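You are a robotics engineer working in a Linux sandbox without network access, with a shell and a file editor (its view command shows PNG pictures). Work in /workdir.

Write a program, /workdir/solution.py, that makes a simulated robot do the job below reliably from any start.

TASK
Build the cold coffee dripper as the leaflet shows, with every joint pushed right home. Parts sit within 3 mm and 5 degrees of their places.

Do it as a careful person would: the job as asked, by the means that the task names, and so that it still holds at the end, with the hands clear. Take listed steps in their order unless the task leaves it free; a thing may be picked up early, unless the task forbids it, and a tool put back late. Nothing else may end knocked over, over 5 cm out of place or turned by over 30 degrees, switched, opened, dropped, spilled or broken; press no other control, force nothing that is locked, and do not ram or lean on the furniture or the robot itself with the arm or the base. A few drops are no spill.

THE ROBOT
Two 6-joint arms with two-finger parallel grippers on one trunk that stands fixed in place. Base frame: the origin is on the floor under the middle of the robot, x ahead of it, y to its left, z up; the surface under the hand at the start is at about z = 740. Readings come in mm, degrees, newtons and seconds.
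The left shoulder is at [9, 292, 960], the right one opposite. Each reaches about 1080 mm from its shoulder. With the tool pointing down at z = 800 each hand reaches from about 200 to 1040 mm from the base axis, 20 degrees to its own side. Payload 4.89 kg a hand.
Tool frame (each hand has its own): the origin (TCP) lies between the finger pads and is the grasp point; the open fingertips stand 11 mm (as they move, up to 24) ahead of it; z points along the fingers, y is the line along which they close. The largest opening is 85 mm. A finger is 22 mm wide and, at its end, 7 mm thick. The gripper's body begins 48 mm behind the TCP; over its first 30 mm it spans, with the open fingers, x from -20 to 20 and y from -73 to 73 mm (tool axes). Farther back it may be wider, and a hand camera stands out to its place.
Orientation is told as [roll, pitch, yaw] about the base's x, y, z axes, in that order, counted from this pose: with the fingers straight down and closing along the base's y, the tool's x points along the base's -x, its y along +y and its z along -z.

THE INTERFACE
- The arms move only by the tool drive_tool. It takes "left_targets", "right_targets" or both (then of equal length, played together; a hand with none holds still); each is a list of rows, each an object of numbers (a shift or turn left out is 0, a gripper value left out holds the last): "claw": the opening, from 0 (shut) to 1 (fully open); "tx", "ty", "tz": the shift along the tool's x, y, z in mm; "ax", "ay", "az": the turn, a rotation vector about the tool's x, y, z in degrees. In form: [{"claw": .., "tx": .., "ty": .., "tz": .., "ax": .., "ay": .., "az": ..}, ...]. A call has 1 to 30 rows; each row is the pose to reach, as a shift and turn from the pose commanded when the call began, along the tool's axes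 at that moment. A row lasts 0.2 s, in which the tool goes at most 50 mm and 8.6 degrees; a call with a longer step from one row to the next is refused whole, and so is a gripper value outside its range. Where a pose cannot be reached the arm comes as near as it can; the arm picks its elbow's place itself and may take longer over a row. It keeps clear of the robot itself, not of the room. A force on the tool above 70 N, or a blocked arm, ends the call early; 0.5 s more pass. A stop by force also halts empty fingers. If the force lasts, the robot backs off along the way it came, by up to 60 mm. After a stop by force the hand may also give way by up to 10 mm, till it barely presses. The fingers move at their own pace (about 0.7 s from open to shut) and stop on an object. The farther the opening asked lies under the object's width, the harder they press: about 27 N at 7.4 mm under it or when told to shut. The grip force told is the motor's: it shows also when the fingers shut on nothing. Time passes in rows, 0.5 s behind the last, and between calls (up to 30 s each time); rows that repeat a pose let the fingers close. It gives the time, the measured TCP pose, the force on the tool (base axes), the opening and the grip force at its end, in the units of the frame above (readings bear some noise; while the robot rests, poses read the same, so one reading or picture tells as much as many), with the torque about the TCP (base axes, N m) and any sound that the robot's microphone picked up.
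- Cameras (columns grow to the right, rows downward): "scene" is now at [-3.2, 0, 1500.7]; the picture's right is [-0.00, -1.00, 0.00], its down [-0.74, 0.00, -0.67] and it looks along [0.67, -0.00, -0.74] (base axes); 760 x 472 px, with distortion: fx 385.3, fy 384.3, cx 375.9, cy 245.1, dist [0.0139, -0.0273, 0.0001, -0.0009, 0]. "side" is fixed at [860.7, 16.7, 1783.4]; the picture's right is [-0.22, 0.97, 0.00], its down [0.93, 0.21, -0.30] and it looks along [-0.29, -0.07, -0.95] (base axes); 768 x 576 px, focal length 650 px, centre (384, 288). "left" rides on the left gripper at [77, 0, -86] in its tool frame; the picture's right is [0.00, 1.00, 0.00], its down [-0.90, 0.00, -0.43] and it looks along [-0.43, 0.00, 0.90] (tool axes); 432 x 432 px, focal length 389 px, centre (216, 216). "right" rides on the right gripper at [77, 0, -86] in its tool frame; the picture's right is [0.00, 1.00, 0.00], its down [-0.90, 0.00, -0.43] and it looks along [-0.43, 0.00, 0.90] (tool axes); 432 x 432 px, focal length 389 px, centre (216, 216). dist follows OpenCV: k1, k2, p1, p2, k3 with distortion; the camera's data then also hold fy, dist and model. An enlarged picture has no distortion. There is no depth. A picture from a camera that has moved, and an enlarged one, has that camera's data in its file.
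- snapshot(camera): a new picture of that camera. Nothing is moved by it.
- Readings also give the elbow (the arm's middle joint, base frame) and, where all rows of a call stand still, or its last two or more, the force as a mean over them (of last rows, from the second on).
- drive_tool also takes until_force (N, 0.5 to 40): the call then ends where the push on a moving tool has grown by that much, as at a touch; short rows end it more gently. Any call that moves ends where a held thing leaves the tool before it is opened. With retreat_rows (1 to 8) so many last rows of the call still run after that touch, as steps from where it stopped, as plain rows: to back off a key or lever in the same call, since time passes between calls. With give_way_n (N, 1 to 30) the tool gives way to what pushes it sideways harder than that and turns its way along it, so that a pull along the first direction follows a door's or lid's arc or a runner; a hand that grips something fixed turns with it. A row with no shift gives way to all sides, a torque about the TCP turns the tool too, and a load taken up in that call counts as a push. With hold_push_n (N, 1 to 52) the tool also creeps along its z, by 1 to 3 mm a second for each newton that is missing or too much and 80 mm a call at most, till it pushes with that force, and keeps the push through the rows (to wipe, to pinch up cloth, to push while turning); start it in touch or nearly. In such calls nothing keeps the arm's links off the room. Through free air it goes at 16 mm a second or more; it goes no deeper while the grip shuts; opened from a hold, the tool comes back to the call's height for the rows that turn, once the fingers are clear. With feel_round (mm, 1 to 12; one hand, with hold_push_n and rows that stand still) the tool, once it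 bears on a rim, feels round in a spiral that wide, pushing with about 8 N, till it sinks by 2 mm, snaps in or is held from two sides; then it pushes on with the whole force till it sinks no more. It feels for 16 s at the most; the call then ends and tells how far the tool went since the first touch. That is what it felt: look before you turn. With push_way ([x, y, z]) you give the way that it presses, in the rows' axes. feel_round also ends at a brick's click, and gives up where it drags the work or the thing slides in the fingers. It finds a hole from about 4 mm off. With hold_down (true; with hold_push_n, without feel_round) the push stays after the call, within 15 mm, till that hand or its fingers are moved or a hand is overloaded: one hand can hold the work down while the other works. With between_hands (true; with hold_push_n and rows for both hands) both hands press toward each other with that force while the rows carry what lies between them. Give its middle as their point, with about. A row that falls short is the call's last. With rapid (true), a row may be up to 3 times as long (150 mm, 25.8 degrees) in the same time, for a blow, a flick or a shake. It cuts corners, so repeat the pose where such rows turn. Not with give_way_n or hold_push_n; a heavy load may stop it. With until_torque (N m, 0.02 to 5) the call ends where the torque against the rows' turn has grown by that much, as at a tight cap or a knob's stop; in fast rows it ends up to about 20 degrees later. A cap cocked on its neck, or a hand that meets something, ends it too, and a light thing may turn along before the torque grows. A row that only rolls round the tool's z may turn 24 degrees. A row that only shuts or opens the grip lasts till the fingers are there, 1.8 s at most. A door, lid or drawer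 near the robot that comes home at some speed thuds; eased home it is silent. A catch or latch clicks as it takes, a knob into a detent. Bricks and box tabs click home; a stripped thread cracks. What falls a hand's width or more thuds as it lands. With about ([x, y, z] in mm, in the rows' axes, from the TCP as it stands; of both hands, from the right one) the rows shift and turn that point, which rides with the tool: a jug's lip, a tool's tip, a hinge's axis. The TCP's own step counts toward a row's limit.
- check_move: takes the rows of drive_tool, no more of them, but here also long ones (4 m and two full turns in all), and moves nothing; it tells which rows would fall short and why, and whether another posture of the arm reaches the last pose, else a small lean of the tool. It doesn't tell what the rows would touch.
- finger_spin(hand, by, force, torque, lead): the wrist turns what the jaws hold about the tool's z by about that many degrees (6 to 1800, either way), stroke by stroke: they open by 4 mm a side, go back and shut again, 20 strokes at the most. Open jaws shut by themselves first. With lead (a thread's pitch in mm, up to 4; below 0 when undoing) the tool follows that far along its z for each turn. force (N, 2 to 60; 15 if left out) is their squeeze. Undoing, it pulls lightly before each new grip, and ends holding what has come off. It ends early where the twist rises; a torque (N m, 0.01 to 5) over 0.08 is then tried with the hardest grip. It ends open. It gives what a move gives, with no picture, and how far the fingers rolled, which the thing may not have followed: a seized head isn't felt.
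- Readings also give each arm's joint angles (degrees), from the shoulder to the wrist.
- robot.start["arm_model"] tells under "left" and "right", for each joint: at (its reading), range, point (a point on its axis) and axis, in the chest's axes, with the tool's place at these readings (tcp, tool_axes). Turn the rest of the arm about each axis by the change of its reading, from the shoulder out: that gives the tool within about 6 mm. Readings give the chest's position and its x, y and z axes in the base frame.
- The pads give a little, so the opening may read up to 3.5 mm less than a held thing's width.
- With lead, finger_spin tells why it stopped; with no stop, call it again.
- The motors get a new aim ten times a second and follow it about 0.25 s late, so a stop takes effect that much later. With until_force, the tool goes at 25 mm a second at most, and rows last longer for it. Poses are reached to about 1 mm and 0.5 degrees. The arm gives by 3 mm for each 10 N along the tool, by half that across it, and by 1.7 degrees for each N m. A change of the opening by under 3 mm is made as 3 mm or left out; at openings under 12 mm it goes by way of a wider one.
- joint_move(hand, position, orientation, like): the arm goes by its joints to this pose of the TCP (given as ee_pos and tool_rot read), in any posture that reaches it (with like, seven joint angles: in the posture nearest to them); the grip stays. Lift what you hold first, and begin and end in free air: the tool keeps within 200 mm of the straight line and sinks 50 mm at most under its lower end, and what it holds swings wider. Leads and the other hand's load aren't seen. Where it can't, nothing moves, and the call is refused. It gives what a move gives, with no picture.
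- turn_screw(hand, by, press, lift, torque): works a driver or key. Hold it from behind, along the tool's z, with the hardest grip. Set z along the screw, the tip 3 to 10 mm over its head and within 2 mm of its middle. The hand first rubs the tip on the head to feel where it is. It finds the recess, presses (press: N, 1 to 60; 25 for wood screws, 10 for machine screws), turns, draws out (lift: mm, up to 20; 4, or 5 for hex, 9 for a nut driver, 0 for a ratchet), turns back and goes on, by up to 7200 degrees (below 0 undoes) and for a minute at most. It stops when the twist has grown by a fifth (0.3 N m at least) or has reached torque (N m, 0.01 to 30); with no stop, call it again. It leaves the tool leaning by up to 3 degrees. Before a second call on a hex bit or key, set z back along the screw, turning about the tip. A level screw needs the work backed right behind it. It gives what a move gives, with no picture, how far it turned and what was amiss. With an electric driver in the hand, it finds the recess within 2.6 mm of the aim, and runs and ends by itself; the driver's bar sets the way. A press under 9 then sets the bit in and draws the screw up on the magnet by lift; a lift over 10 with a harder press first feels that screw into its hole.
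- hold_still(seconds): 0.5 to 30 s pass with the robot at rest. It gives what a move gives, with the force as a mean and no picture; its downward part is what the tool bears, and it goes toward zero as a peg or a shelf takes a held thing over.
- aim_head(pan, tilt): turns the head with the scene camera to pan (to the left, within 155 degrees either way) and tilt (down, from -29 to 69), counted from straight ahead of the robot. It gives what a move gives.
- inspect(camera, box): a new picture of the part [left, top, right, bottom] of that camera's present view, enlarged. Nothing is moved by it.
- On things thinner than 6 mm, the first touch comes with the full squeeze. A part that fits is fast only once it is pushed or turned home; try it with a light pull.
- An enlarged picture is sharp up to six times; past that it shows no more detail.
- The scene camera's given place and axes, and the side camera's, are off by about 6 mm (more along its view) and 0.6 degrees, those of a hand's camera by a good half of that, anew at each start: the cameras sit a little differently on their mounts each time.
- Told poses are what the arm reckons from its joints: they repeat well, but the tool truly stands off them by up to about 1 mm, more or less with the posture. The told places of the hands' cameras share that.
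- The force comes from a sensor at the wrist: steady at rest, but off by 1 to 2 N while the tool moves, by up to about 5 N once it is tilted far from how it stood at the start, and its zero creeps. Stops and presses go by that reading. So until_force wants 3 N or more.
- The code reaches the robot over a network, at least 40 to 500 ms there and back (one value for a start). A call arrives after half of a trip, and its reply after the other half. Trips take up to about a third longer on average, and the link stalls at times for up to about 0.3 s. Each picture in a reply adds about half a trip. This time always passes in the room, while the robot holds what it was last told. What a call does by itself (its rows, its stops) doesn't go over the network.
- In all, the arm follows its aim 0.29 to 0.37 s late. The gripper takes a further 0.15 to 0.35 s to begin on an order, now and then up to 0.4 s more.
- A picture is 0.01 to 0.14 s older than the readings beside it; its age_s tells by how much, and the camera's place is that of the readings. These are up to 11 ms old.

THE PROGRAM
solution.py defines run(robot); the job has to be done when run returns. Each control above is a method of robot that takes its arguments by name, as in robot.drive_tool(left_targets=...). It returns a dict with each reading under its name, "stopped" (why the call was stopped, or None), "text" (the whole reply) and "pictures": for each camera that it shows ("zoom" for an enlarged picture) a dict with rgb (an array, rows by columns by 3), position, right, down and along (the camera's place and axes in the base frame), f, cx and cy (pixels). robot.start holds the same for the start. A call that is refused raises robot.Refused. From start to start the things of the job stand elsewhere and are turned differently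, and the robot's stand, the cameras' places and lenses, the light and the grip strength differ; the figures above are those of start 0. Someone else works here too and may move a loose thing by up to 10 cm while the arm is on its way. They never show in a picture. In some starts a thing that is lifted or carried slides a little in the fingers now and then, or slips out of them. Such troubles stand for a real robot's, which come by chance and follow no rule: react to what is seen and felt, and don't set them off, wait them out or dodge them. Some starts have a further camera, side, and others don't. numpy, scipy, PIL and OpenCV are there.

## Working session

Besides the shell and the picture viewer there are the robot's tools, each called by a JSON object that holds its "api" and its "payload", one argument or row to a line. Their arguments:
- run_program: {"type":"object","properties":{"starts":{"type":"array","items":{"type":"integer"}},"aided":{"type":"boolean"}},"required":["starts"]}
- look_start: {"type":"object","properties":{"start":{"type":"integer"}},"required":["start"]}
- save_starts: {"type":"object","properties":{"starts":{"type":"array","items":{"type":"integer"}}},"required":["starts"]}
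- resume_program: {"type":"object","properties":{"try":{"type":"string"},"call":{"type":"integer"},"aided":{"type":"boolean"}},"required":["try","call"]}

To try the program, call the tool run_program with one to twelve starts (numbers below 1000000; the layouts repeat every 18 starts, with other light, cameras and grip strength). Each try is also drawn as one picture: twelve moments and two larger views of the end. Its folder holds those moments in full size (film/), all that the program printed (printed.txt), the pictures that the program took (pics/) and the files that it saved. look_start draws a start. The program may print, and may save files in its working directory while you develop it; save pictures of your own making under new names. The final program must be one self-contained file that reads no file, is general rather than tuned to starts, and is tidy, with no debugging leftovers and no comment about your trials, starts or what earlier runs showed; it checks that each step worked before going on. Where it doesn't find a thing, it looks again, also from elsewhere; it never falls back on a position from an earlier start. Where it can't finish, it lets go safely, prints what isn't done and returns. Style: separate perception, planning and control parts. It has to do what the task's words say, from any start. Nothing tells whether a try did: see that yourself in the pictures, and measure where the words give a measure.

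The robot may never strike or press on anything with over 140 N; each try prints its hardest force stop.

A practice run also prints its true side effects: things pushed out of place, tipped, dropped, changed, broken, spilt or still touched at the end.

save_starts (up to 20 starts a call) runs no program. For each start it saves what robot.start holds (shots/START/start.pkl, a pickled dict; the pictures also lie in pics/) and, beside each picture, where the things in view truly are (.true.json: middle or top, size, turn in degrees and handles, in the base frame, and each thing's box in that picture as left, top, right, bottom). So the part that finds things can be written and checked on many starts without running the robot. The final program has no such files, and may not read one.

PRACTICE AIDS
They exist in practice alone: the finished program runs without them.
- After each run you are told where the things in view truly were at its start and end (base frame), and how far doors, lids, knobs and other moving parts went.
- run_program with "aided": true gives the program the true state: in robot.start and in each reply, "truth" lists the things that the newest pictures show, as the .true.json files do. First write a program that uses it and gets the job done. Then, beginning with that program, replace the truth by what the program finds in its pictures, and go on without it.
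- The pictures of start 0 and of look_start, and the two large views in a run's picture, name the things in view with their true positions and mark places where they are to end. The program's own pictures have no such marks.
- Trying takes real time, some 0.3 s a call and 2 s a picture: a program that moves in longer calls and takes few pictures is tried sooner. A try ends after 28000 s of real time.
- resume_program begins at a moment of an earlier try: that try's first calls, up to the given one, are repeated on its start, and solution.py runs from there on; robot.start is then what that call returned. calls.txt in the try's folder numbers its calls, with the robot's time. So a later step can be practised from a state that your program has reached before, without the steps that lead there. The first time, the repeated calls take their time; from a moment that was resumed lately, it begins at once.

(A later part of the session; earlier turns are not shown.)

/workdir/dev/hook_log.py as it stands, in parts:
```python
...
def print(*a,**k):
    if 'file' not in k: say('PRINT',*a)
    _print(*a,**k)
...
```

{"api": "run_program", "payload": {
  "starts": [118,119,120,121,122,123,124,125,126]
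}}

```text
start 118: the program ran to its end; ended at 1250 s after 540 calls; force stops 0; side effects: none; picture: runs/028_start118/film.png
truly, at the start (base frame, mm): dripper base middle [693.0, 16.0, 761.0], turned -89.0 degrees; coffee beaker middle [571.0, 219.0, 786.0], turned -12.0 degrees; tall upright middle [660.0, 266.0, 807.0], turned -89.0 degrees; tall upright middle [659.0, 336.0, 807.0], turned -89.0 degrees; wide plank middle [856.0, 184.0, 756.0], turned 107.0 degrees; short upright middle [665.0, -234.0, 801.0], turned -89.0 degrees; short upright middle [666.0, -304.0, 801.0], turned -89.0 degrees; narrow plank middle [841.0, -41.0, 756.0], turned -14.0 degrees; filter cup middle [639.0, 480.0, 765.0], turned -178.0 degrees; drip spreader middle [581.0, -220.0, 762.0], turned 117.0 degrees; drip tank middle [751.0, -270.0, 792.0], turned 113.0 degrees; drip tank lid middle [575.0, 83.0, 763.0], turned -124.0 degrees; coffee dripper parts board middle [723.0, 16.0, 756.0], turned -89.0 degrees
truly, at the end (base frame, mm): dripper base middle [694.0, 16.0, 761.0], turned -89.0 degrees; coffee beaker middle [694.0, 16.0, 802.0], turned -26.0 degrees; tall upright middle [694.0, -46.0, 816.0], turned -89.0 degrees; tall upright middle [693.0, 78.0, 816.0], turned -89.0 degrees; wide plank middle [694.0, 16.0, 866.0], turned 91.0 degrees; short upright middle [694.0, 58.0, 910.0], turned -89.0 degrees; short upright middle [695.0, -26.0, 910.0], turned -89.0 degrees; narrow plank middle [694.0, 16.0, 954.0], turned -89.0 degrees; filter cup middle [694.0, 16.0, 883.0], turned 35.0 degrees; drip spreader middle [694.0, 16.0, 921.0], turned 136.0 degrees; drip tank middle [694.0, 16.0, 983.0], turned 141.0 degrees; drip tank lid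 middle [694.0, 16.0, 1032.0], turned -133.0 degrees
Trouble with the narrow plank: it slipped out of the fingers.
The dripper is built.

start 119: the program ran to its end; ended at 1102 s after 509 calls; force stops 0; side effects: none; picture: runs/028_start119/film.png
truly, at the start (base frame, mm): dripper base middle [599.0, -15.0, 761.0], turned -91.0 degrees; coffee beaker middle [489.0, 13.0, 786.0], turned 116.0 degrees; tall upright middle [574.0, 236.0, 807.0], turned -91.0 degrees; tall upright middle [576.0, 306.0, 807.0], turned -91.0 degrees; wide plank middle [746.0, -35.0, 756.0], turned -63.0 degrees; short upright middle [563.0, -264.0, 801.0], turned -91.0 degrees; short upright middle [562.0, -334.0, 801.0], turned -91.0 degrees; narrow plank middle [785.0, -342.0, 755.0], turned 167.0 degrees; filter cup middle [478.0, 306.0, 782.0], turned 8.0 degrees; drip spreader middle [636.0, -333.0, 762.0], turned -93.0 degrees; drip tank middle [477.0, -296.0, 792.0], turned 109.0 degrees; drip tank lid middle [476.0, -158.0, 763.0], turned 112.0 degrees; coffee dripper parts board middle [629.0, -15.0, 756.0], turned -91.0 degrees; coffee dripper leaflet middle [966.0, 79.0, 873.0], turned -90.0 degrees
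truly, at the end (base frame, mm): dripper base middle [600.0, -14.0, 761.0], turned -91.0 degrees; coffee beaker middle [600.0, -15.0, 802.0], turned 124.0 degrees; tall upright middle [599.0, -76.0, 816.0], turned -91.0 degrees; tall upright middle [601.0, 48.0, 816.0], turned -91.0 degrees; wide plank middle [600.0, -14.0, 866.0], turned -91.0 degrees; short upright middle [601.0, 28.0, 910.0], turned -91.0 degrees; short upright middle [599.0, -56.0, 910.0], turned -92.0 degrees; narrow plank middle [600.0, -14.0, 954.0], turned -91.0 degrees; filter cup middle [600.0, -14.0, 883.0], turned -22.0 degrees; drip spreader middle [600.0, -14.0, 921.0], turned -68.0 degrees; drip tank middle [601.0, -14.0, 983.0], turned 130.0 degrees; drip tank lid middle [601.0, -14.0, 1032.0], turned 125.0 degrees
The dripper is built.

start 120: the program ran to its end; ended at 1040 s after 505 calls; force stops 0; side effects: none; picture: runs/028_start120/film.png
truly, at the start (base frame, mm): dripper base middle [600.0, -32.0, 761.0], turned -90.0 degrees; coffee beaker middle [453.0, 45.0, 782.0], turned -64.0 degrees; tall upright middle [570.0, 218.0, 807.0], turned -90.0 degrees; tall upright middle [571.0, 288.0, 807.0], turned -90.0 degrees; wide plank middle [747.0, 99.0, 756.0], turned -77.0 degrees; short upright middle [570.0, -282.0, 801.0], turned -90.0 degrees; short upright middle [570.0, -352.0, 801.0], turned -90.0 degrees; narrow plank middle [784.0, -420.0, 755.0], turned -107.0 degrees; filter cup middle [604.0, 414.0, 768.0], turned -173.0 degrees; drip spreader middle [647.0, -365.0, 762.0], turned 28.0 degrees; drip tank middle [748.0, -246.0, 792.0], turned 154.0 degrees; drip tank lid middle [475.0, -71.0, 763.0], turned -143.0 degrees; coffee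 dripper parts board middle [630.0, -32.0, 756.0], turned -90.0 degrees; coffee dripper leaflet middle [943.0, 67.0, 873.0], turned -86.0 degrees
truly, at the end (base frame, mm): dripper base middle [601.0, -32.0, 761.0], turned -90.0 degrees; coffee beaker middle [601.0, -33.0, 802.0], turned -63.0 degrees; tall upright middle [601.0, -94.0, 816.0], turned -90.0 degrees; tall upright middle [601.0, 30.0, 816.0], turned -90.0 degrees; wide plank middle [601.0, -32.0, 866.0], turned -90.0 degrees; short upright middle [602.0, 10.0, 910.0], turned -90.0 degrees; short upright middle [602.0, -74.0, 910.0], turned -90.0 degrees; narrow plank middle [602.0, -32.0, 954.0], turned -90.0 degrees; filter cup middle [601.0, -32.0, 883.0], turned 116.0 degrees; drip spreader middle [602.0, -32.0, 921.0], turned 64.0 degrees; drip tank middle [602.0, -32.0, 983.0], turned 173.0 degrees; drip tank lid middle [602.0, -32.0, 1032.0], turned -138.0 degrees
The dripper is built.

start 121: the program ran to its end; ended at 1147 s after 499 calls; force stops 0; side effects: none; picture: runs/028_start121/film.png
truly, at the start (base frame, mm): dripper base middle [586.0, 53.0, 761.0], turned -88.0 degrees; coffee beaker middle [463.0, 39.0, 786.0], turned 48.0 degrees; tall upright middle [548.0, 301.0, 807.0], turned -88.0 degrees; tall upright middle [545.0, 371.0, 807.0], turned -88.0 degrees; wide plank middle [731.0, 166.0, 756.0], turned 109.0 degrees; short upright middle [565.0, -198.0, 801.0], turned -88.0 degrees; short upright middle [567.0, -268.0, 801.0], turned -88.0 degrees; narrow plank middle [763.0, -12.0, 756.0], turned 97.0 degrees; filter cup middle [692.0, 391.0, 782.0], turned 74.0 degrees; drip spreader middle [737.0, -262.0, 762.0], turned -115.0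 degrees; drip tank middle [597.0, -144.0, 778.0], turned 70.0 degrees; drip tank lid middle [485.0, -74.0, 763.0], turned -138.0 degrees; coffee dripper parts board middle [616.0, 54.0, 756.0], turned -88.0 degrees
truly, at the end (base frame, mm): dripper base middle [587.0, 52.0, 761.0], turned -88.0 degrees; coffee beaker middle [588.0, 52.0, 802.0], turned 55.0 degrees; tall upright middle [590.0, -9.0, 816.0], turned -88.0 degrees; tall upright middle [585.0, 114.0, 816.0], turned -88.0 degrees; wide plank middle [588.0, 53.0, 866.0], turned 92.0 degrees; short upright middle [587.0, 95.0, 910.0], turned -88.0 degrees; short upright middle [589.0, 11.0, 910.0], turned -88.0 degrees; narrow plank middle [588.0, 53.0, 954.0], turned 92.0 degrees; filter cup middle [588.0, 53.0, 883.0], turned 37.0 degrees; drip spreader middle [588.0, 53.0, 921.0], turned -80.0 degrees; drip tank middle [588.0, 53.0, 983.0], turned 13.0 degrees; drip tank lid middle [588.0, 53.0, 1032.0], turned -135.0 degrees
The dripper is built.

start 122: the program ran to its end; ended at 1107 s after 502 calls; force stops 0; side effects: none; picture: runs/028_start122/film.png
truly, at the start (base frame, mm): dripper base middle [588.0, 25.0, 761.0], turned -91.0 degrees; coffee beaker middle [700.0, -28.0, 786.0], turned 31.0 degrees; tall upright middle [565.0, 276.0, 807.0], turned -91.0 degrees; tall upright middle [567.0, 346.0, 807.0], turned -91.0 degrees; wide plank middle [673.0, 194.0, 756.0], turned -173.0 degrees; short upright middle [552.0, -224.0, 801.0], turned -91.0 degrees; short upright middle [550.0, -294.0, 801.0], turned -91.0 degrees; narrow plank middle [770.0, -177.0, 756.0], turned 93.0 degrees; filter cup middle [487.0, 343.0, 782.0], turned 107.0 degrees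; drip spreader middle [467.0, -287.0, 762.0], turned 78.0 degrees; drip tank middle [753.0, -319.0, 792.0], turned -95.0 degrees; drip tank lid middle [593.0, -136.0, 763.0], turned 6.0 degrees; coffee dripper parts board middle [618.0, 24.0, 756.0], turned -91.0 degrees
truly, at the end (base frame, mm): dripper base middle [589.0, 25.0, 761.0], turned -91.0 degrees; coffee beaker middle [590.0, 25.0, 802.0], turned 40.0 degrees; tall upright middle [588.0, -37.0, 816.0], turned -92.0 degrees; tall upright middle [591.0, 87.0, 816.0], turned -91.0 degrees; wide plank middle [590.0, 26.0, 866.0], turned 89.0 degrees; short upright middle [591.0, 68.0, 910.0], turned -91.0 degrees; short upright middle [589.0, -16.0, 910.0], turned -92.0 degrees; narrow plank middle [590.0, 26.0, 954.0], turned 89.0 degrees; filter cup middle [590.0, 25.0, 883.0], turned 75.0 degrees; drip spreader middle [590.0, 25.0, 921.0], turned 108.0 degrees; drip tank middle [590.0, 26.0, 983.0], turned -61.0 degrees; drip tank lid middle [590.0, 26.0, 1032.0], turned 16.0 degrees
The dripper is built.

start 123: the program ran to its end; ended at 1015 s after 493 calls; force stops 0; side effects: none; picture: runs/028_start123/film.png
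truly, at the start (base frame, mm): dripper base middle [545.0, -40.0, 761.0], turned -90.0 degrees; coffee beaker middle [416.0, 67.0, 786.0], turned 12.0 degrees; tall upright middle [515.0, 210.0, 807.0], turned -90.0 degrees; tall upright middle [515.0, 280.0, 807.0], turned -90.0 degrees; wide plank middle [696.0, -83.0, 756.0], turned 65.0 degrees; short upright middle [515.0, -290.0, 801.0], turned -90.0 degrees; short upright middle [515.0, -360.0, 801.0], turned -90.0 degrees; narrow plank middle [405.0, -75.0, 754.0], turned 92.0 degrees; filter cup middle [522.0, 338.0, 782.0], turned 75.0 degrees; drip spreader middle [650.0, -345.0, 762.0], turned 158.0 degrees; drip tank middle [441.0, -376.0, 792.0], turned 154.0 degrees; drip tank lid middle [564.0, -192.0, 763.0], turned 147.0 degrees; coffee dripper parts board middle [575.0, -40.0, 756.0], turned -90.0 degrees
truly, at the end (base frame, mm): dripper base middle [546.0, -40.0, 761.0], turned -90.0 degrees; coffee beaker middle [546.0, -40.0, 802.0], turned 4.0 degrees; tall upright middle [546.0, -102.0, 816.0], turned -90.0 degrees; tall upright middle [546.0, 22.0, 816.0], turned -90.0 degrees; wide plank middle [546.0, -40.0, 866.0], turned 90.0 degrees; short upright middle [547.0, 3.0, 910.0], turned -90.0 degrees; short upright middle [547.0, -82.0, 910.0], turned -90.0 degrees; narrow plank middle [547.0, -39.0, 954.0], turned 90.0 degrees; filter cup middle [547.0, -40.0, 883.0], turned 29.0 degrees; drip spreader middle [547.0, -40.0, 921.0], turned -170.0 degrees; drip tank middle [547.0, -39.0, 983.0], turned -165.0 degrees; drip tank lid middle [547.0, -39.0, 1032.0], turned 155.0 degrees
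The dripper is built.

start 124: the program ran to its end; ended at 1042 s after 531 calls; force stops 0; side effects: none; picture: runs/028_start124/film.png
truly, at the start (base frame, mm): dripper base middle [546.0, 14.0, 761.0], turned -89.0 degrees; coffee beaker middle [402.0, 97.0, 784.0], turned 37.0 degrees; tall upright middle [514.0, 263.0, 807.0], turned -89.0 degrees; tall upright middle [513.0, 333.0, 807.0], turned -89.0 degrees; wide plank middle [715.0, 140.0, 756.0], turned 94.0 degrees; short upright middle [518.0, -236.0, 801.0], turned -89.0 degrees; short upright middle [519.0, -306.0, 801.0], turned -89.0 degrees; narrow plank middle [656.0, -91.0, 756.0], turned -77.0 degrees; filter cup middle [452.0, 398.0, 782.0], turned 151.0 degrees; drip spreader middle [609.0, -260.0, 762.0], turned -16.0 degrees; drip tank middle [707.0, -234.0, 792.0], turned 92.0 degrees; drip tank lid middle [408.0, -126.0, 761.0], turned -93.0 degrees; coffee dripper parts board middle [576.0, 14.0, 756.0], turned -89.0 degrees
truly, at the end (base frame, mm): dripper base middle [547.0, 14.0, 761.0], turned -89.0 degrees; coffee beaker middle [547.0, 13.0, 802.0], turned 35.0 degrees; tall upright middle [548.0, -48.0, 816.0], turned -90.0 degrees; tall upright middle [546.0, 76.0, 816.0], turned -89.0 degrees; wide plank middle [547.0, 14.0, 866.0], turned 91.0 degrees; short upright middle [547.0, 56.0, 910.0], turned -89.0 degrees; short upright middle [548.0, -27.0, 910.0], turned -90.0 degrees; narrow plank middle [548.0, 15.0, 954.0], turned -90.0 degrees; filter cup middle [548.0, 14.0, 883.0], turned 113.0 degrees; drip spreader middle [548.0, 14.0, 921.0], turned 16.0 degrees; drip tank middle [548.0, 15.0, 983.0], turned 119.0 degrees; drip tank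 lid middle [548.0, 15.0, 1032.0], turned -93.0 degrees
Trouble with the filter cup: it slipped out of the fingers.
The dripper is built.

start 125: the program ran to its end; ended at 1245 s after 553 calls; force stops 0; side effects: none; picture: runs/028_start125/film.png
truly, at the start (base frame, mm): dripper base middle [531.0, 44.0, 761.0], turned -90.0 degrees; coffee beaker middle [414.0, 254.0, 786.0], turned 74.0 degrees; tall upright middle [504.0, 294.0, 807.0], turned -90.0 degrees; tall upright middle [504.0, 364.0, 807.0], turned -90.0 degrees; wide plank middle [693.0, 113.0, 756.0], turned -80.0 degrees; short upright middle [499.0, -206.0, 801.0], turned -90.0 degrees; short upright middle [499.0, -276.0, 801.0], turned -90.0 degrees; narrow plank middle [704.0, -51.0, 756.0], turned 87.0 degrees; filter cup middle [640.0, 360.0, 782.0], turned -11.0 degrees; drip spreader middle [717.0, -191.0, 762.0], turned 164.0 degrees; drip tank middle [543.0, -146.0, 778.0], turned -113.0 degrees; drip tank lid middle [437.0, -135.0, 763.0], turned -141.0 degrees; coffee dripper parts board middle [561.0, 44.0, 756.0], turned -90.0 degrees; coffee dripper leaflet middle [892.0, 162.0, 873.0], turned -89.0 degrees
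truly, at the end (base frame, mm): dripper base middle [532.0, 44.0, 761.0], turned -90.0 degrees; coffee beaker middle [533.0, 44.0, 802.0], turned 55.0 degrees; tall upright middle [532.0, -18.0, 816.0], turned -90.0 degrees; tall upright middle [533.0, 107.0, 816.0], turned -90.0 degrees; wide plank middle [533.0, 45.0, 866.0], turned -90.0 degrees; short upright middle [533.0, 87.0, 910.0], turned -90.0 degrees; short upright middle [533.0, 3.0, 910.0], turned -90.0 degrees; narrow plank middle [533.0, 45.0, 954.0], turned 90.0 degrees; filter cup middle [533.0, 45.0, 883.0], turned -46.0 degrees; drip spreader middle [533.0, 45.0, 921.0], turned -175.0 degrees; drip tank middle [533.0, 45.0, 983.0], turned -109.0 degrees; drip tank lid middle [534.0, 46.0, 1032.0], turned -125.0 degrees
Trouble with the beaker: it slipped out of the fingers.
The dripper is built.

start 126: the program ran to its end; ended at 1004 s after 493 calls; force stops 0; side effects: none; picture: runs/028_start126/film.png
truly, at the start (base frame, mm): dripper base middle [645.0, -47.0, 761.0], turned -89.0 degrees; coffee beaker middle [528.0, 95.0, 786.0], turned 42.0 degrees; tall upright middle [610.0, 203.0, 807.0], turned -89.0 degrees; tall upright middle [609.0, 273.0, 807.0], turned -89.0 degrees; wide plank middle [773.0, 33.0, 756.0], turned 88.0 degrees; short upright middle [619.0, -297.0, 801.0], turned -89.0 degrees; short upright middle [620.0, -367.0, 801.0], turned -89.0 degrees; narrow plank middle [801.0, -168.0, 756.0], turned 54.0 degrees; filter cup middle [735.0, 330.0, 782.0], turned 111.0 degrees; drip spreader middle [692.0, -327.0, 762.0], turned -111.0 degrees; drip tank middle [804.0, -290.0, 792.0], turned 56.0 degrees; drip tank lid middle [523.0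, -167.0, 763.0], turned -178.0 degrees; coffee dripper parts board middle [675.0, -46.0, 756.0], turned -89.0 degrees
truly, at the end (base frame, mm): dripper base middle [645.0, -47.0, 761.0], turned -89.0 degrees; coffee beaker middle [646.0, -47.0, 802.0], turned 42.0 degrees; tall upright middle [647.0, -109.0, 816.0], turned -89.0 degrees; tall upright middle [645.0, 15.0, 816.0], turned -89.0 degrees; wide plank middle [646.0, -46.0, 866.0], turned 91.0 degrees; short upright middle [645.0, -4.0, 910.0], turned -89.0 degrees; short upright middle [647.0, -88.0, 910.0], turned -89.0 degrees; narrow plank middle [646.0, -46.0, 954.0], turned 91.0 degrees; filter cup middle [646.0, -46.0, 883.0], turned 75.0 degrees; drip spreader middle [646.0, -46.0, 921.0], turned -83.0 degrees; drip tank middle [646.0, -46.0, 983.0], turned 71.0 degrees; drip tank lid middle [647.0, -46.0, 1032.0], turned -165.0 degrees
The dripper is built.
```

View /workdir/runs/028_start125/film.png

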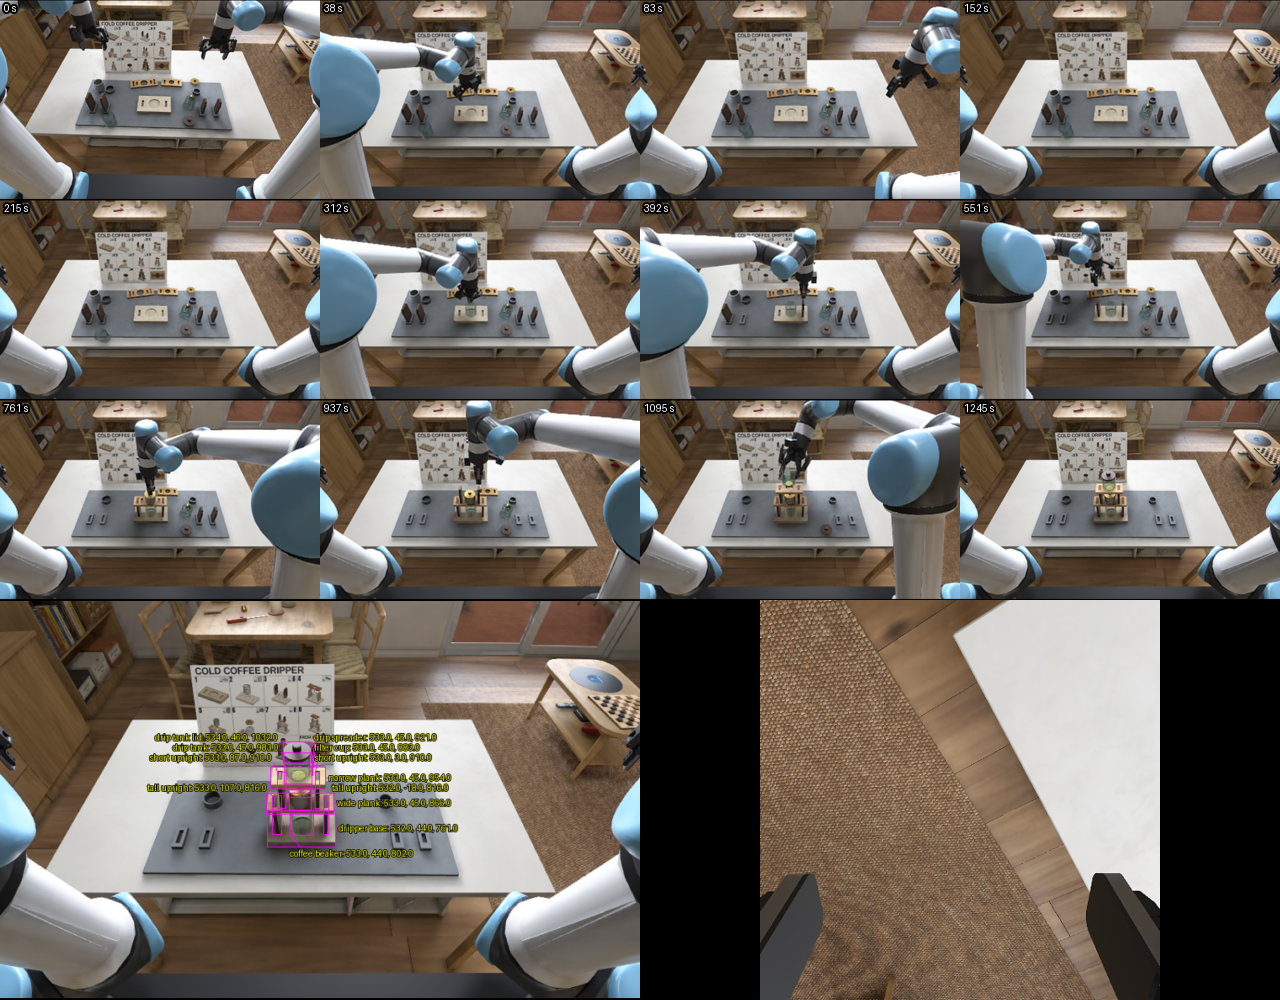

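```bash
cd /workdir && cp solution.py dev/solution_clean_v6.py && ls runs/028_start125 && ls runs/028_start125/film && python3 -m pyflakes solution.py 2>&1 | head; python3 - <<'E'
import ast,re
s=open('/workdir/solution.py').read()
t=ast.parse(s)
names=set()
for n in ast.walk(t):
    if isinstance(n,(ast.FunctionDef,ast.ClassDef)): names.add(n.name)
    if isinstance(n,ast.Assign):
        for x in ast.walk(n):
            if isinstance(x,ast.Name) and isinstance(x.ctx,ast.Store): names.add(x.id)
            if isinstance(x,ast.Attribute) and isinstance(x.ctx,ast.Store): names.add(x.attr)
print([n for n in names if len(re.findall(r'\b'+n+r'\b',s))<2])
E
```

```text
calls.txt
film
film.png
pics
printed.txt
solution.py
00_0s.png
01_38s.png
02_83s.png
03_152s.png
04_215s.png
05_312s.png
06_392s.png
07_551s.png
08_761s.png
09_937s.png
10_1095s.png
11_1245s.png
python3.13: No module named pyflakes
['run']
```

{"api": "run_program", "payload": {
  "starts": [127,128,129,130,131,132,133,134,135]
}}

```text
start 127: the program ran to its end; ended at 992 s after 502 calls; force stops 0; side effects: none; picture: runs/029_start127/film.png
truly, at the start (base frame, mm): dripper base middle [543.0, 97.0, 761.0], turned -89.0 degrees; coffee beaker middle [441.0, 155.0, 786.0], turned 18.0 degrees; tall upright middle [511.0, 346.0, 807.0], turned -89.0 degrees; tall upright middle [510.0, 416.0, 807.0], turned -89.0 degrees; wide plank middle [637.0, 283.0, 756.0], turned 146.0 degrees; short upright middle [516.0, -154.0, 801.0], turned -89.0 degrees; short upright middle [516.0, -224.0, 801.0], turned -89.0 degrees; narrow plank middle [640.0, -55.0, 756.0], turned 179.0 degrees; filter cup middle [693.0, 439.0, 775.0], turned 154.0 degrees; drip spreader middle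 [636.0, -224.0, 762.0], turned -108.0 degrees; drip tank middle [707.0, -147.0, 792.0], turned -96.0 degrees; drip tank lid middle [408.0, -113.0, 762.0], turned -82.0 degrees; coffee dripper leaflet middle [892.0, 166.0, 873.0], turned -94.0 degrees; coffee dripper parts board middle [573.0, 97.0, 756.0], turned -89.0 degrees
truly, at the end (base frame, mm): dripper base middle [544.0, 97.0, 761.0], turned -89.0 degrees; coffee beaker middle [544.0, 97.0, 802.0], turned 16.0 degrees; tall upright middle [545.0, 35.0, 816.0], turned -89.0 degrees; tall upright middle [543.0, 159.0, 816.0], turned -89.0 degrees; wide plank middle [544.0, 98.0, 866.0], turned 91.0 degrees; short upright middle [544.0, 140.0, 910.0], turned -89.0 degrees; short upright middle [545.0, 56.0, 910.0], turned -90.0 degrees; narrow plank middle [545.0, 98.0, 954.0], turned -89.0 degrees; filter cup middle [544.0, 98.0, 883.0], turned 35.0 degrees; drip spreader middle [544.0, 98.0, 921.0], turned -84.0 degrees; drip tank middle [545.0, 98.0, 983.0], turned -69.0 degrees; drip tank lid middle [545.0, 98.0, 1032.0], turned -127.0 degrees
The dripper is built.

start 128: the program ran to its end; ended at 1016 s after 496 calls; force stops 0; side effects: none; picture: runs/029_start128/film.png
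truly, at the start (base frame, mm): dripper base middle [543.0, -59.0, 761.0], turned -89.0 degrees; coffee beaker middle [394.0, 142.0, 783.0], turned 124.0 degrees; tall upright middle [507.0, 190.0, 807.0], turned -89.0 degrees; tall upright middle [506.0, 260.0, 807.0], turned -89.0 degrees; wide plank middle [717.0, 70.0, 756.0], turned 99.0 degrees; short upright middle [519.0, -310.0, 801.0], turned -89.0 degrees; short upright middle [520.0, -380.0, 801.0], turned -89.0 degrees; narrow plank middle [692.0, -125.0, 756.0], turned -75.0 degrees; filter cup middle [526.0, 327.0, 782.0], turned -115.0 degrees; drip spreader middle [725.0, -305.0, 762.0], turned 88.0 degrees; drip tank middle [604.0, -268.0, 792.0], turned 145.0 degrees; drip tank lid middle [405.0, -224.0, 760.0], turned -16.0 degrees; coffee dripper parts board middle [573.0, -59.0, 756.0], turned -89.0 degrees; coffee dripper leaflet middle [903.0, -6.0, 873.0], turned -81.0 degrees
truly, at the end (base frame, mm): dripper base middle [544.0, -60.0, 761.0], turned -89.0 degrees; coffee beaker middle [544.0, -60.0, 802.0], turned 125.0 degrees; tall upright middle [545.0, -121.0, 816.0], turned -89.0 degrees; tall upright middle [543.0, 2.0, 816.0], turned -89.0 degrees; wide plank middle [544.0, -59.0, 866.0], turned 91.0 degrees; short upright middle [543.0, -17.0, 910.0], turned -88.0 degrees; short upright middle [545.0, -101.0, 910.0], turned -89.0 degrees; narrow plank middle [545.0, -59.0, 954.0], turned -89.0 degrees; filter cup middle [544.0, -59.0, 883.0], turned -156.0 degrees; drip spreader middle [545.0, -59.0, 921.0], turned 109.0 degrees; drip tank middle [545.0, -59.0, 983.0], turned 169.0 degrees; drip tank lid middle [545.0, -59.0, 1032.0], turned -1.0 degrees
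The dripper is built.

start 129: the program ran to its end; ended at 1330 s after 643 calls; force stops 0; side effects: none; picture: runs/029_start129/film.png
truly, at the start (base frame, mm): dripper base middle [649.0, -4.0, 761.0], turned -94.0 degrees; coffee beaker middle [626.0, 193.0, 786.0], turned -16.0 degrees; tall upright middle [635.0, 248.0, 807.0], turned -94.0 degrees; tall upright middle [639.0, 318.0, 807.0], turned -94.0 degrees; wide plank middle [783.0, 142.0, 756.0], turned -74.0 degrees; short upright middle [604.0, -251.0, 801.0], turned -94.0 degrees; short upright middle [600.0, -321.0, 801.0], turned -94.0 degrees; narrow plank middle [786.0, -72.0, 756.0], turned 146.0 degrees; filter cup middle [546.0, 279.0, 782.0], turned 29.0 degrees; drip spreader middle [815.0, -235.0, 762.0], turned 127.0 degrees; drip tank middle [811.0, -320.0, 792.0], turned 2.0 degrees; drip tank lid middle [503.0, -124.0, 761.0], turned -144.0 degrees; coffee dripper parts board middle [679.0, -6.0, 756.0], turned -94.0 degrees
truly, at the end (base frame, mm): dripper base middle [650.0, -4.0, 761.0], turned -94.0 degrees; coffee beaker middle [650.0, -4.0, 802.0], turned -36.0 degrees; tall upright middle [646.0, -66.0, 816.0], turned -93.0 degrees; tall upright middle [654.0, 58.0, 816.0], turned -93.0 degrees; wide plank middle [650.0, -3.0, 866.0], turned -93.0 degrees; short upright middle [653.0, 39.0, 910.0], turned 87.0 degrees; short upright middle [648.0, -45.0, 910.0], turned -93.0 degrees; narrow plank middle [651.0, -3.0, 954.0], turned 87.0 degrees; filter cup middle [651.0, -3.0, 883.0], turned -30.0 degrees; drip spreader middle [651.0, -3.0, 921.0], turned 147.0 degrees; drip tank middle [651.0, -3.0, 983.0], turned 27.0 degrees; drip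 tank lid middle [651.0, -3.0, 1032.0], turned -146.0 degrees
Trouble with the right tall upright: it slipped out of the fingers.
Trouble with the filter cup: it slipped out of the fingers.
Trouble with the left short upright: it slipped out of the fingers.
The dripper is built.

start 130: the program ran to its end; ended at 1311 s after 590 calls; force stops 0; side effects: none; picture: runs/029_start130/film.png
truly, at the start (base frame, mm): dripper base middle [541.0, 49.0, 761.0], turned -88.0 degrees; coffee beaker middle [432.0, 44.0, 786.0], turned 4.0 degrees; tall upright middle [502.0, 298.0, 807.0], turned -88.0 degrees; tall upright middle [499.0, 368.0, 807.0], turned -88.0 degrees; wide plank middle [475.0, 230.0, 756.0], turned 168.0 degrees; short upright middle [519.0, -202.0, 801.0], turned -88.0 degrees; short upright middle [522.0, -272.0, 801.0], turned -88.0 degrees; narrow plank middle [690.0, -38.0, 756.0], turned 167.0 degrees; filter cup middle [741.0, 311.0, 769.0], turned 87.0 degrees; drip spreader middle [446.0, -251.0, 762.0], turned -46.0 degrees; drip tank middle [557.0, -152.0, 778.0], turned 73.0 degrees; drip tank lid middle [674.0, -294.0, 763.0], turned -1.0 degrees; coffee dripper parts board middle [571.0, 50.0, 756.0], turned -88.0 degrees; coffee dripper leaflet middle [909.0, 35.0, 873.0], turned -91.0 degrees
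truly, at the end (base frame, mm): dripper base middle [541.0, 49.0, 761.0], turned -88.0 degrees; coffee beaker middle [542.0, 49.0, 802.0], turned 4.0 degrees; tall upright middle [544.0, -13.0, 816.0], turned -88.0 degrees; tall upright middle [539.0, 111.0, 816.0], turned -88.0 degrees; wide plank middle [542.0, 50.0, 866.0], turned 92.0 degrees; short upright middle [540.0, 92.0, 910.0], turned -88.0 degrees; short upright middle [543.0, 8.0, 910.0], turned -88.0 degrees; narrow plank middle [542.0, 50.0, 954.0], turned 92.0 degrees; filter cup middle [542.0, 50.0, 883.0], turned 95.0 degrees; drip spreader middle [542.0, 50.0, 921.0], turned -18.0 degrees; drip tank middle [542.0, 50.0, 983.0], turned -24.0 degrees; drip tank lid middle [542.0, 50.0, 1032.0], turned 17.0 degrees
Trouble with the wide plank: it is not between the fingers.
Trouble with the lid: it slipped out of the fingers.
The dripper is built.

start 131: the program ran to its end; ended at 1144 s after 546 calls; force stops 0; side effects: none; picture: runs/029_start131/film.png
truly, at the start (base frame, mm): dripper base middle [696.0, 85.0, 761.0], turned -93.0 degrees; coffee beaker middle [572.0, 49.0, 786.0], turned 168.0 degrees; tall upright middle [680.0, 336.0, 807.0], turned -93.0 degrees; tall upright middle [684.0, 406.0, 807.0], turned -93.0 degrees; wide plank middle [860.0, 242.0, 756.0], turned 75.0 degrees; short upright middle [652.0, -163.0, 801.0], turned -93.0 degrees; short upright middle [648.0, -233.0, 801.0], turned -93.0 degrees; narrow plank middle [828.0, -12.0, 756.0], turned 140.0 degrees; filter cup middle [754.0, 393.0, 782.0], turned -102.0 degrees; drip spreader middle [732.0, -232.0, 762.0], turned 60.0 degrees; drip tank middle [840.0, -160.0, 792.0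], turned 146.0 degrees; drip tank lid middle [863.0, 102.0, 763.0], turned 151.0 degrees; coffee dripper parts board middle [726.0, 83.0, 756.0], turned -93.0 degrees
truly, at the end (base frame, mm): dripper base middle [697.0, 85.0, 761.0], turned -93.0 degrees; coffee beaker middle [697.0, 84.0, 802.0], turned -179.0 degrees; tall upright middle [693.0, 23.0, 816.0], turned -93.0 degrees; tall upright middle [700.0, 146.0, 816.0], turned -93.0 degrees; wide plank middle [697.0, 84.0, 866.0], turned 87.0 degrees; short upright middle [700.0, 126.0, 910.0], turned -93.0 degrees; short upright middle [695.0, 42.0, 910.0], turned -93.0 degrees; narrow plank middle [698.0, 84.0, 954.0], turned 87.0 degrees; filter cup middle [697.0, 84.0, 883.0], turned -133.0 degrees; drip spreader middle [698.0, 84.0, 921.0], turned 87.0 degrees; drip tank middle [698.0, 84.0, 983.0], turned 170.0 degrees; drip tank lid middle [698.0, 84.0, 1032.0], turned 146.0 degrees
Trouble with the wide plank: it slipped out of the fingers.
The dripper is built.

start 132: the program ran to its end; ended at 795 s after 335 calls; force stops 0; side effects: none; picture: runs/029_start132/film.png
truly, at the start (base frame, mm): dripper base middle [485.0, -97.0, 761.0], turned -87.0 degrees; coffee beaker middle [396.0, 58.0, 786.0], turned -81.0 degrees; tall upright middle [443.0, 151.0, 807.0], turned -87.0 degrees; tall upright middle [440.0, 221.0, 807.0], turned -87.0 degrees; wide plank middle [620.0, 27.0, 756.0], turned -92.0 degrees; short upright middle [466.0, -348.0, 801.0], turned -87.0 degrees; short upright middle [469.0, -418.0, 801.0], turned -87.0 degrees; narrow plank middle [474.0, -251.0, 756.0], turned 178.0 degrees; filter cup middle [521.0, 182.0, 782.0], turned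 -12.0 degrees; drip spreader middle [682.0, -431.0, 762.0], turned 146.0 degrees; drip tank middle [401.0, -348.0, 792.0], turned -88.0 degrees; drip tank lid middle [367.0, -105.0, 763.0], turned -2.0 degrees; coffee dripper parts board middle [515.0, -96.0, 756.0], turned -87.0 degrees; coffee dripper leaflet middle [844.0, -19.0, 873.0], turned -100.0 degrees
truly, at the end (base frame, mm): dripper base middle [485.0, -97.0, 761.0], turned -87.0 degrees; coffee beaker middle [486.0, -98.0, 802.0], turned -84.0 degrees; tall upright middle [488.0, -159.0, 816.0], turned -87.0 degrees; tall upright middle [483.0, -36.0, 816.0], turned -88.0 degrees; wide plank middle [486.0, -98.0, 866.0], turned -87.0 degrees; short upright middle [466.0, -348.0, 801.0], turned -87.0 degrees; short upright middle [469.0, -418.0, 801.0], turned -87.0 degrees; narrow plank middle [475.0, -251.0, 756.0], turned 178.0 degrees; filter cup middle [486.0, -98.0, 883.0], turned -44.0 degrees; drip spreader middle [486.0, -98.0, 921.0], turned 175.0 degrees; drip tank middle [401.0, -348.0, 792.0], turned -88.0 degrees; drip tank lid middle [367.0, -105.0, 763.0], turned -2.0 degrees
Trouble with the left short upright: it cannot be got at where it lies.
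Trouble with the left short upright: it cannot be got at where it lies.
Trouble with the left short upright: it cannot be got at where it lies.
Trouble with the left short upright: it cannot be got at where it lies.
Trouble with the left short upright: it cannot be got at where it lies.
Trouble with the left short upright: it cannot be got at where it lies.
Trouble with the left short upright: it cannot be got at where it lies.
Trouble with the left short upright: it cannot be got at where it lies.
Trouble with the left short upright: it cannot be got at where it lies.
Trouble with the left short upright: it cannot be got at where it lies.
Stopped: gave up on the left short upright. Not done: left short upright, right short upright, narrow plank, tank, lid.

start 133: the program ran to its end; ended at 1085 s after 501 calls; force stops 0; side effects: none; picture: runs/029_start133/film.png
truly, at the start (base frame, mm): dripper base middle [585.0, -43.0, 761.0], turned -90.0 degrees; coffee beaker middle [584.0, 136.0, 786.0], turned -139.0 degrees; tall upright middle [553.0, 207.0, 807.0], turned -90.0 degrees; tall upright middle [553.0, 277.0, 807.0], turned -90.0 degrees; wide plank middle [718.0, 8.0, 756.0], turned -109.0 degrees; short upright middle [557.0, -293.0, 801.0], turned -90.0 degrees; short upright middle [558.0, -363.0, 801.0], turned -90.0 degrees; narrow plank middle [736.0, -165.0, 756.0], turned -21.0 degrees; filter cup middle [535.0, 416.0, 765.0], turned -177.0 degrees; drip spreader middle [743.0, -377.0, 762.0], turned 104.0 degrees; drip tank middle [743.0, -295.0, 792.0], turned 1.0 degrees; drip tank lid middle [558.0, -216.0, 763.0], turned -48.0 degrees; coffee dripper parts board middle [615.0, -42.0, 756.0], turned -90.0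 degrees; coffee dripper leaflet middle [933.0, 25.0, 873.0], turned -93.0 degrees
truly, at the end (base frame, mm): dripper base middle [586.0, -43.0, 761.0], turned -90.0 degrees; coffee beaker middle [587.0, -43.0, 802.0], turned -161.0 degrees; tall upright middle [587.0, -104.0, 816.0], turned -89.0 degrees; tall upright middle [586.0, 20.0, 816.0], turned -89.0 degrees; wide plank middle [587.0, -42.0, 866.0], turned -89.0 degrees; short upright middle [586.0, 0.0, 910.0], turned -89.0 degrees; short upright middle [587.0, -84.0, 910.0], turned -90.0 degrees; narrow plank middle [587.0, -42.0, 954.0], turned -89.0 degrees; filter cup middle [587.0, -42.0, 883.0], turned 147.0 degrees; drip spreader middle [587.0, -42.0, 921.0], turned 142.0 degrees; drip tank middle [587.0, -42.0, 983.0], turned 28.0 degrees; drip tank lid middle [587.0, -42.0, 1032.0], turned -25.0 degrees
The dripper is built.

start 134: the program ran to its end; ended at 1074 s after 504 calls; force stops 0; side effects: none; picture: runs/029_start134/film.png
truly, at the start (base frame, mm): dripper base middle [597.0, 71.0, 761.0], turned -92.0 degrees; coffee beaker middle [578.0, 260.0, 786.0], turned 148.0 degrees; tall upright middle [575.0, 321.0, 807.0], turned -92.0 degrees; tall upright middle [576.0, 392.0, 807.0], turned -91.0 degrees; wide plank middle [725.0, 167.0, 756.0], turned -92.0 degrees; short upright middle [560.0, -178.0, 801.0], turned -92.0 degrees; short upright middle [558.0, -248.0, 801.0], turned -92.0 degrees; narrow plank middle [728.0, -61.0, 756.0], turned 24.0 degrees; filter cup middle [638.0, 364.0, 779.0], turned -138.0 degrees; drip spreader middle [467.0, -163.0, 762.0], turned -115.0 degrees; drip tank middle [739.0, -247.0, 792.0], turned 33.0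 degrees; drip tank lid middle [459.0, 78.0, 761.0], turned 166.0 degrees; coffee dripper parts board middle [627.0, 70.0, 756.0], turned -92.0 degrees; coffee dripper leaflet middle [948.0, 70.0, 873.0], turned -98.0 degrees
truly, at the end (base frame, mm): dripper base middle [598.0, 71.0, 761.0], turned -92.0 degrees; coffee beaker middle [599.0, 70.0, 802.0], turned 135.0 degrees; tall upright middle [597.0, 9.0, 816.0], turned -92.0 degrees; tall upright middle [600.0, 132.0, 816.0], turned -92.0 degrees; wide plank middle [599.0, 71.0, 866.0], turned -92.0 degrees; short upright middle [600.0, 113.0, 910.0], turned -91.0 degrees; short upright middle [598.0, 29.0, 910.0], turned -91.0 degrees; narrow plank middle [599.0, 71.0, 954.0], turned 88.0 degrees; filter cup middle [599.0, 70.0, 883.0], turned 177.0 degrees; drip spreader middle [599.0, 70.0, 921.0], turned -102.0 degrees; drip tank middle [599.0, 71.0, 983.0], turned 67.0 degrees; drip tank lid middle [599.0, 71.0, 1032.0], turned -179.0 degrees
The dripper is built.

start 135: the program ran to its end; ended at 1191 s after 499 calls; force stops 0; side effects: none; picture: runs/029_start135/film.png
truly, at the start (base frame, mm): dripper base middle [640.0, 64.0, 761.0], turned -88.0 degrees; coffee beaker middle [543.0, 246.0, 786.0], turned 79.0 degrees; tall upright middle [601.0, 313.0, 807.0], turned -88.0 degrees; tall upright middle [599.0, 383.0, 807.0], turned -88.0 degrees; wide plank middle [761.0, 169.0, 756.0], turned -88.0 degrees; short upright middle [618.0, -186.0, 801.0], turned -88.0 degrees; short upright middle [620.0, -256.0, 801.0], turned -88.0 degrees; narrow plank middle [506.0, -75.0, 754.0], turned -87.0 degrees; filter cup middle [708.0, 389.0, 782.0], turned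 163.0 degrees; drip spreader middle [796.0, -174.0, 762.0], turned 59.0 degrees; drip tank middle [653.0, -123.0, 778.0], turned -113.0 degrees; drip tank lid middle [789.0, 2.0, 763.0], turned -109.0 degrees; coffee dripper parts board middle [669.0, 65.0, 756.0], turned -88.0 degrees; coffee dripper leaflet middle [990.0, 56.0, 873.0], turned -99.0 degrees
truly, at the end (base frame, mm): dripper base middle [641.0, 64.0, 761.0], turned -88.0 degrees; coffee beaker middle [641.0, 64.0, 802.0], turned 63.0 degrees; tall upright middle [643.0, 3.0, 816.0], turned -88.0 degrees; tall upright middle [638.0, 126.0, 816.0], turned -88.0 degrees; wide plank middle [641.0, 65.0, 866.0], turned -88.0 degrees; short upright middle [639.0, 107.0, 910.0], turned -88.0 degrees; short upright middle [642.0, 23.0, 910.0], turned -88.0 degrees; narrow plank middle [641.0, 65.0, 954.0], turned -88.0 degrees; filter cup middle [641.0, 65.0, 883.0], turned 122.0 degrees; drip spreader middle [641.0, 65.0, 921.0], turned 88.0 degrees; drip tank middle [641.0, 65.0, 983.0], turned 171.0 degrees; drip tank lid middle [641.0, 65.0, 1032.0], turned -96.0 degrees
The dripper is built.
```

View /workdir/runs/029_start132/film.png

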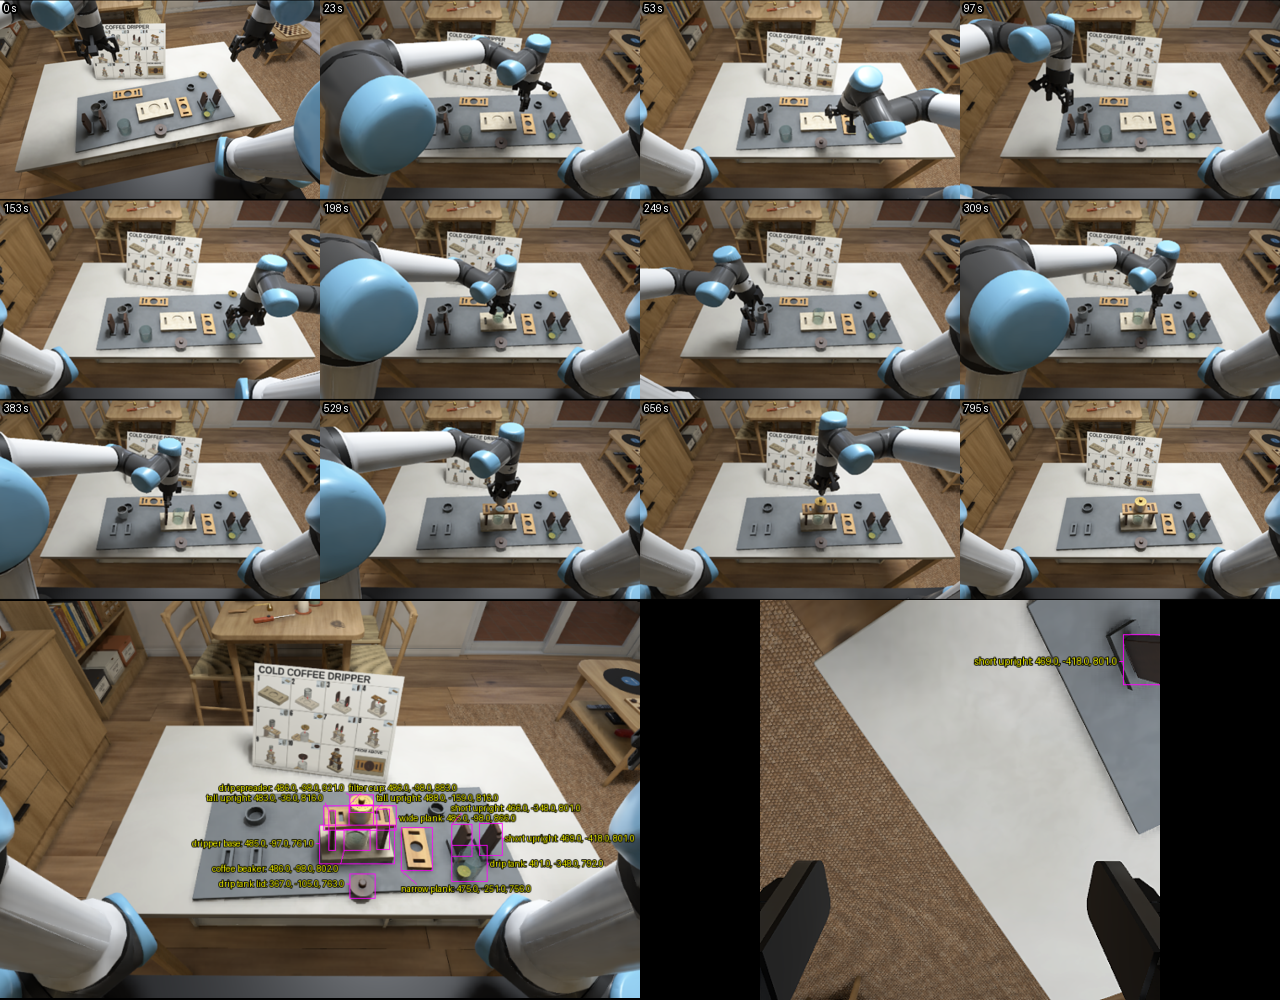

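```bash
cd /workdir && ls runs | tr '\n' ' ' | cut -c1-3000; echo; ls dev; cat dev/build.py; cat dev/t36.py; ls shots | tr '\n' ' '
```

```text
002_start4 003_start0 004_start0 005_start0 006_start4 007_start0 007_start1 007_start10 007_start11 007_start12 007_start13 007_start16 007_start2 007_start3 007_start7 007_start8 007_start9 008_start0 008_start3 009_start0 009_start3 009_start4 010_start0 011_start0 012_start1 012_start12 012_start13 012_start16 012_start2 012_start4 012_start7 012_start9 013_start10 013_start11 013_start14 013_start5 013_start6 013_start8 014_start0 015_start15 015_start16 015_start17 015_start3 015_start6 015_start9 016_start3 017_start0 018_start26 018_start27 018_start30 018_start33 018_start34 018_start35 019_start19 019_start20 019_start21 019_start23 020_start23 021_start23 022_start100 022_start101 022_start102 022_start103 022_start104 022_start105 022_start106 022_start107 022_start108 023_start109 023_start110 023_start111 023_start112 023_start113 023_start114 023_start115 023_start116 023_start117 024_start111 025_start40 025_start41 025_start43 025_start44 025_start46 025_start47 025_start49 026_start47 027_start47 028_start118 028_start119 028_start120 028_start121 028_start122 028_start123 028_start124 028_start125 028_start126 029_start127 029_start128 029_start129 029_start130 029_start131 029_start132 029_start133 029_start134 029_start135 

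bad0.pkl
bad1.pkl
build.py
cal.pkl
cal0.pkl
core0.py
ed.py
hook_carry.py
hook_drop.py
hook_exp.py
hook_log.py
hook_resume.py
hook_scatter.py
hook_survey.py
lib.py
mont.py
probe_lib.py
resume.txt
show.py
sol.py
solution_clean_v6.py
src_v1
src_v2
src_v3
src_v4
src_v5
sum.py
t1.py
t10.py
t11.py
t12.py
t13.py
t14.py
t15.py
t16.py
t17.py
t18.py
t19.py
t2.py
t20.py
t21.py
t22.py
t23.py
t24.py
t25.py
t26.py
t27.py
t28.py
t29.py
t3.py
t30.py
t31.py
t32.py
t33.py
t34.py
t35.py
t36.py
t37.py
t38.py
t39.py
t4.py
t40.py
t5.py
t6.py
t7.py
"""python3 dev/build.py [hook]  -> solution.py ; without a hook, #DBG lines are stripped"""
import sys,glob
src=''.join(open(f).read() for f in sorted(glob.glob('/workdir/src/*.py')))
if len(sys.argv)==1: src=''.join(l for l in src.splitlines(True) if '#DBG' not in l)
for h in sys.argv[1:]:
    src+='\n\n'+open('/workdir/dev/hook_%s.py'%h).read()
compile(src,'solution.py','exec')
open('/workdir/solution.py','w').write(src)
"""how often a part lying near the tower has no plan: t36.py seed count"""
exec(open('/workdir/dev/lib.py').read())
rng=np.random.default_rng(int(sys.argv[1]))
L=pickle.load(open('/workdir/runs/022_start101/log.pkl','rb')); st=pickle.load(open('/workdir/shots/0/start.pkl','rb'))
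arms=[Arm(s,st) for s in('left','right')]
E={e['part']:e for e in L if e['kind']=='plan'}; del L
bad=[]
for name in list(E)[int(sys.argv[1])%2::2]:
    s=scene_of(E[name]); p=s.parts[name]; r=dict(direct=0,detour=0,none=0); t0=time.time()
    while sum(r.values())<int(sys.argv[2]):
        at=usual_attitudes(p.shape); att=at[rng.integers(len(at))]
        if p.shape in(LID,SPREADER) and rng.random()<.4: att=turn(z=rng.uniform(0,360))@turn(y=180-28)
        P=s.resting(p.shape,att,s.base.middle[:2]+rng.uniform(-1,1,2)*(130,170)); H=apply(P,np.vstack([p.shape.hull,p.shape.middle]))
        if H[:,2].min()>775 or min(b.distance(H).min() for b in s.things(but=p))<-0.1 or any(p.shape.distance(apply(inverse(P)@b.pose,b.shape.hull)).min()<-0.1 for b in s.things(but=p)): continue
        if s.ground(H[-1:,:2])[0]<H[:,2].min()-1: continue
        p.pose=P; seat=s.seat_of(p)
        k='direct' if plan_transfer(arms,p,seat,s,HOLDS[p.shape]) else 'detour' if plan_detour(arms,p,seat,s)[0] else 'none'
        r[k]+=1
        if k=='none': bad.append((name,P,E[name]['poses'],E[name]['mounted'],E[name]['board'],E[name]['leaflet']))
    print(name,r,f'{time.time()-t0:.0f}s',flush=True)
pickle.dump(bad,open(f'/workdir/dev/bad{sys.argv[1]}.pkl','wb'))
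0 1 10 11 12 13 14 15 16 17 2 3 4 5 6 7 8 9 
```

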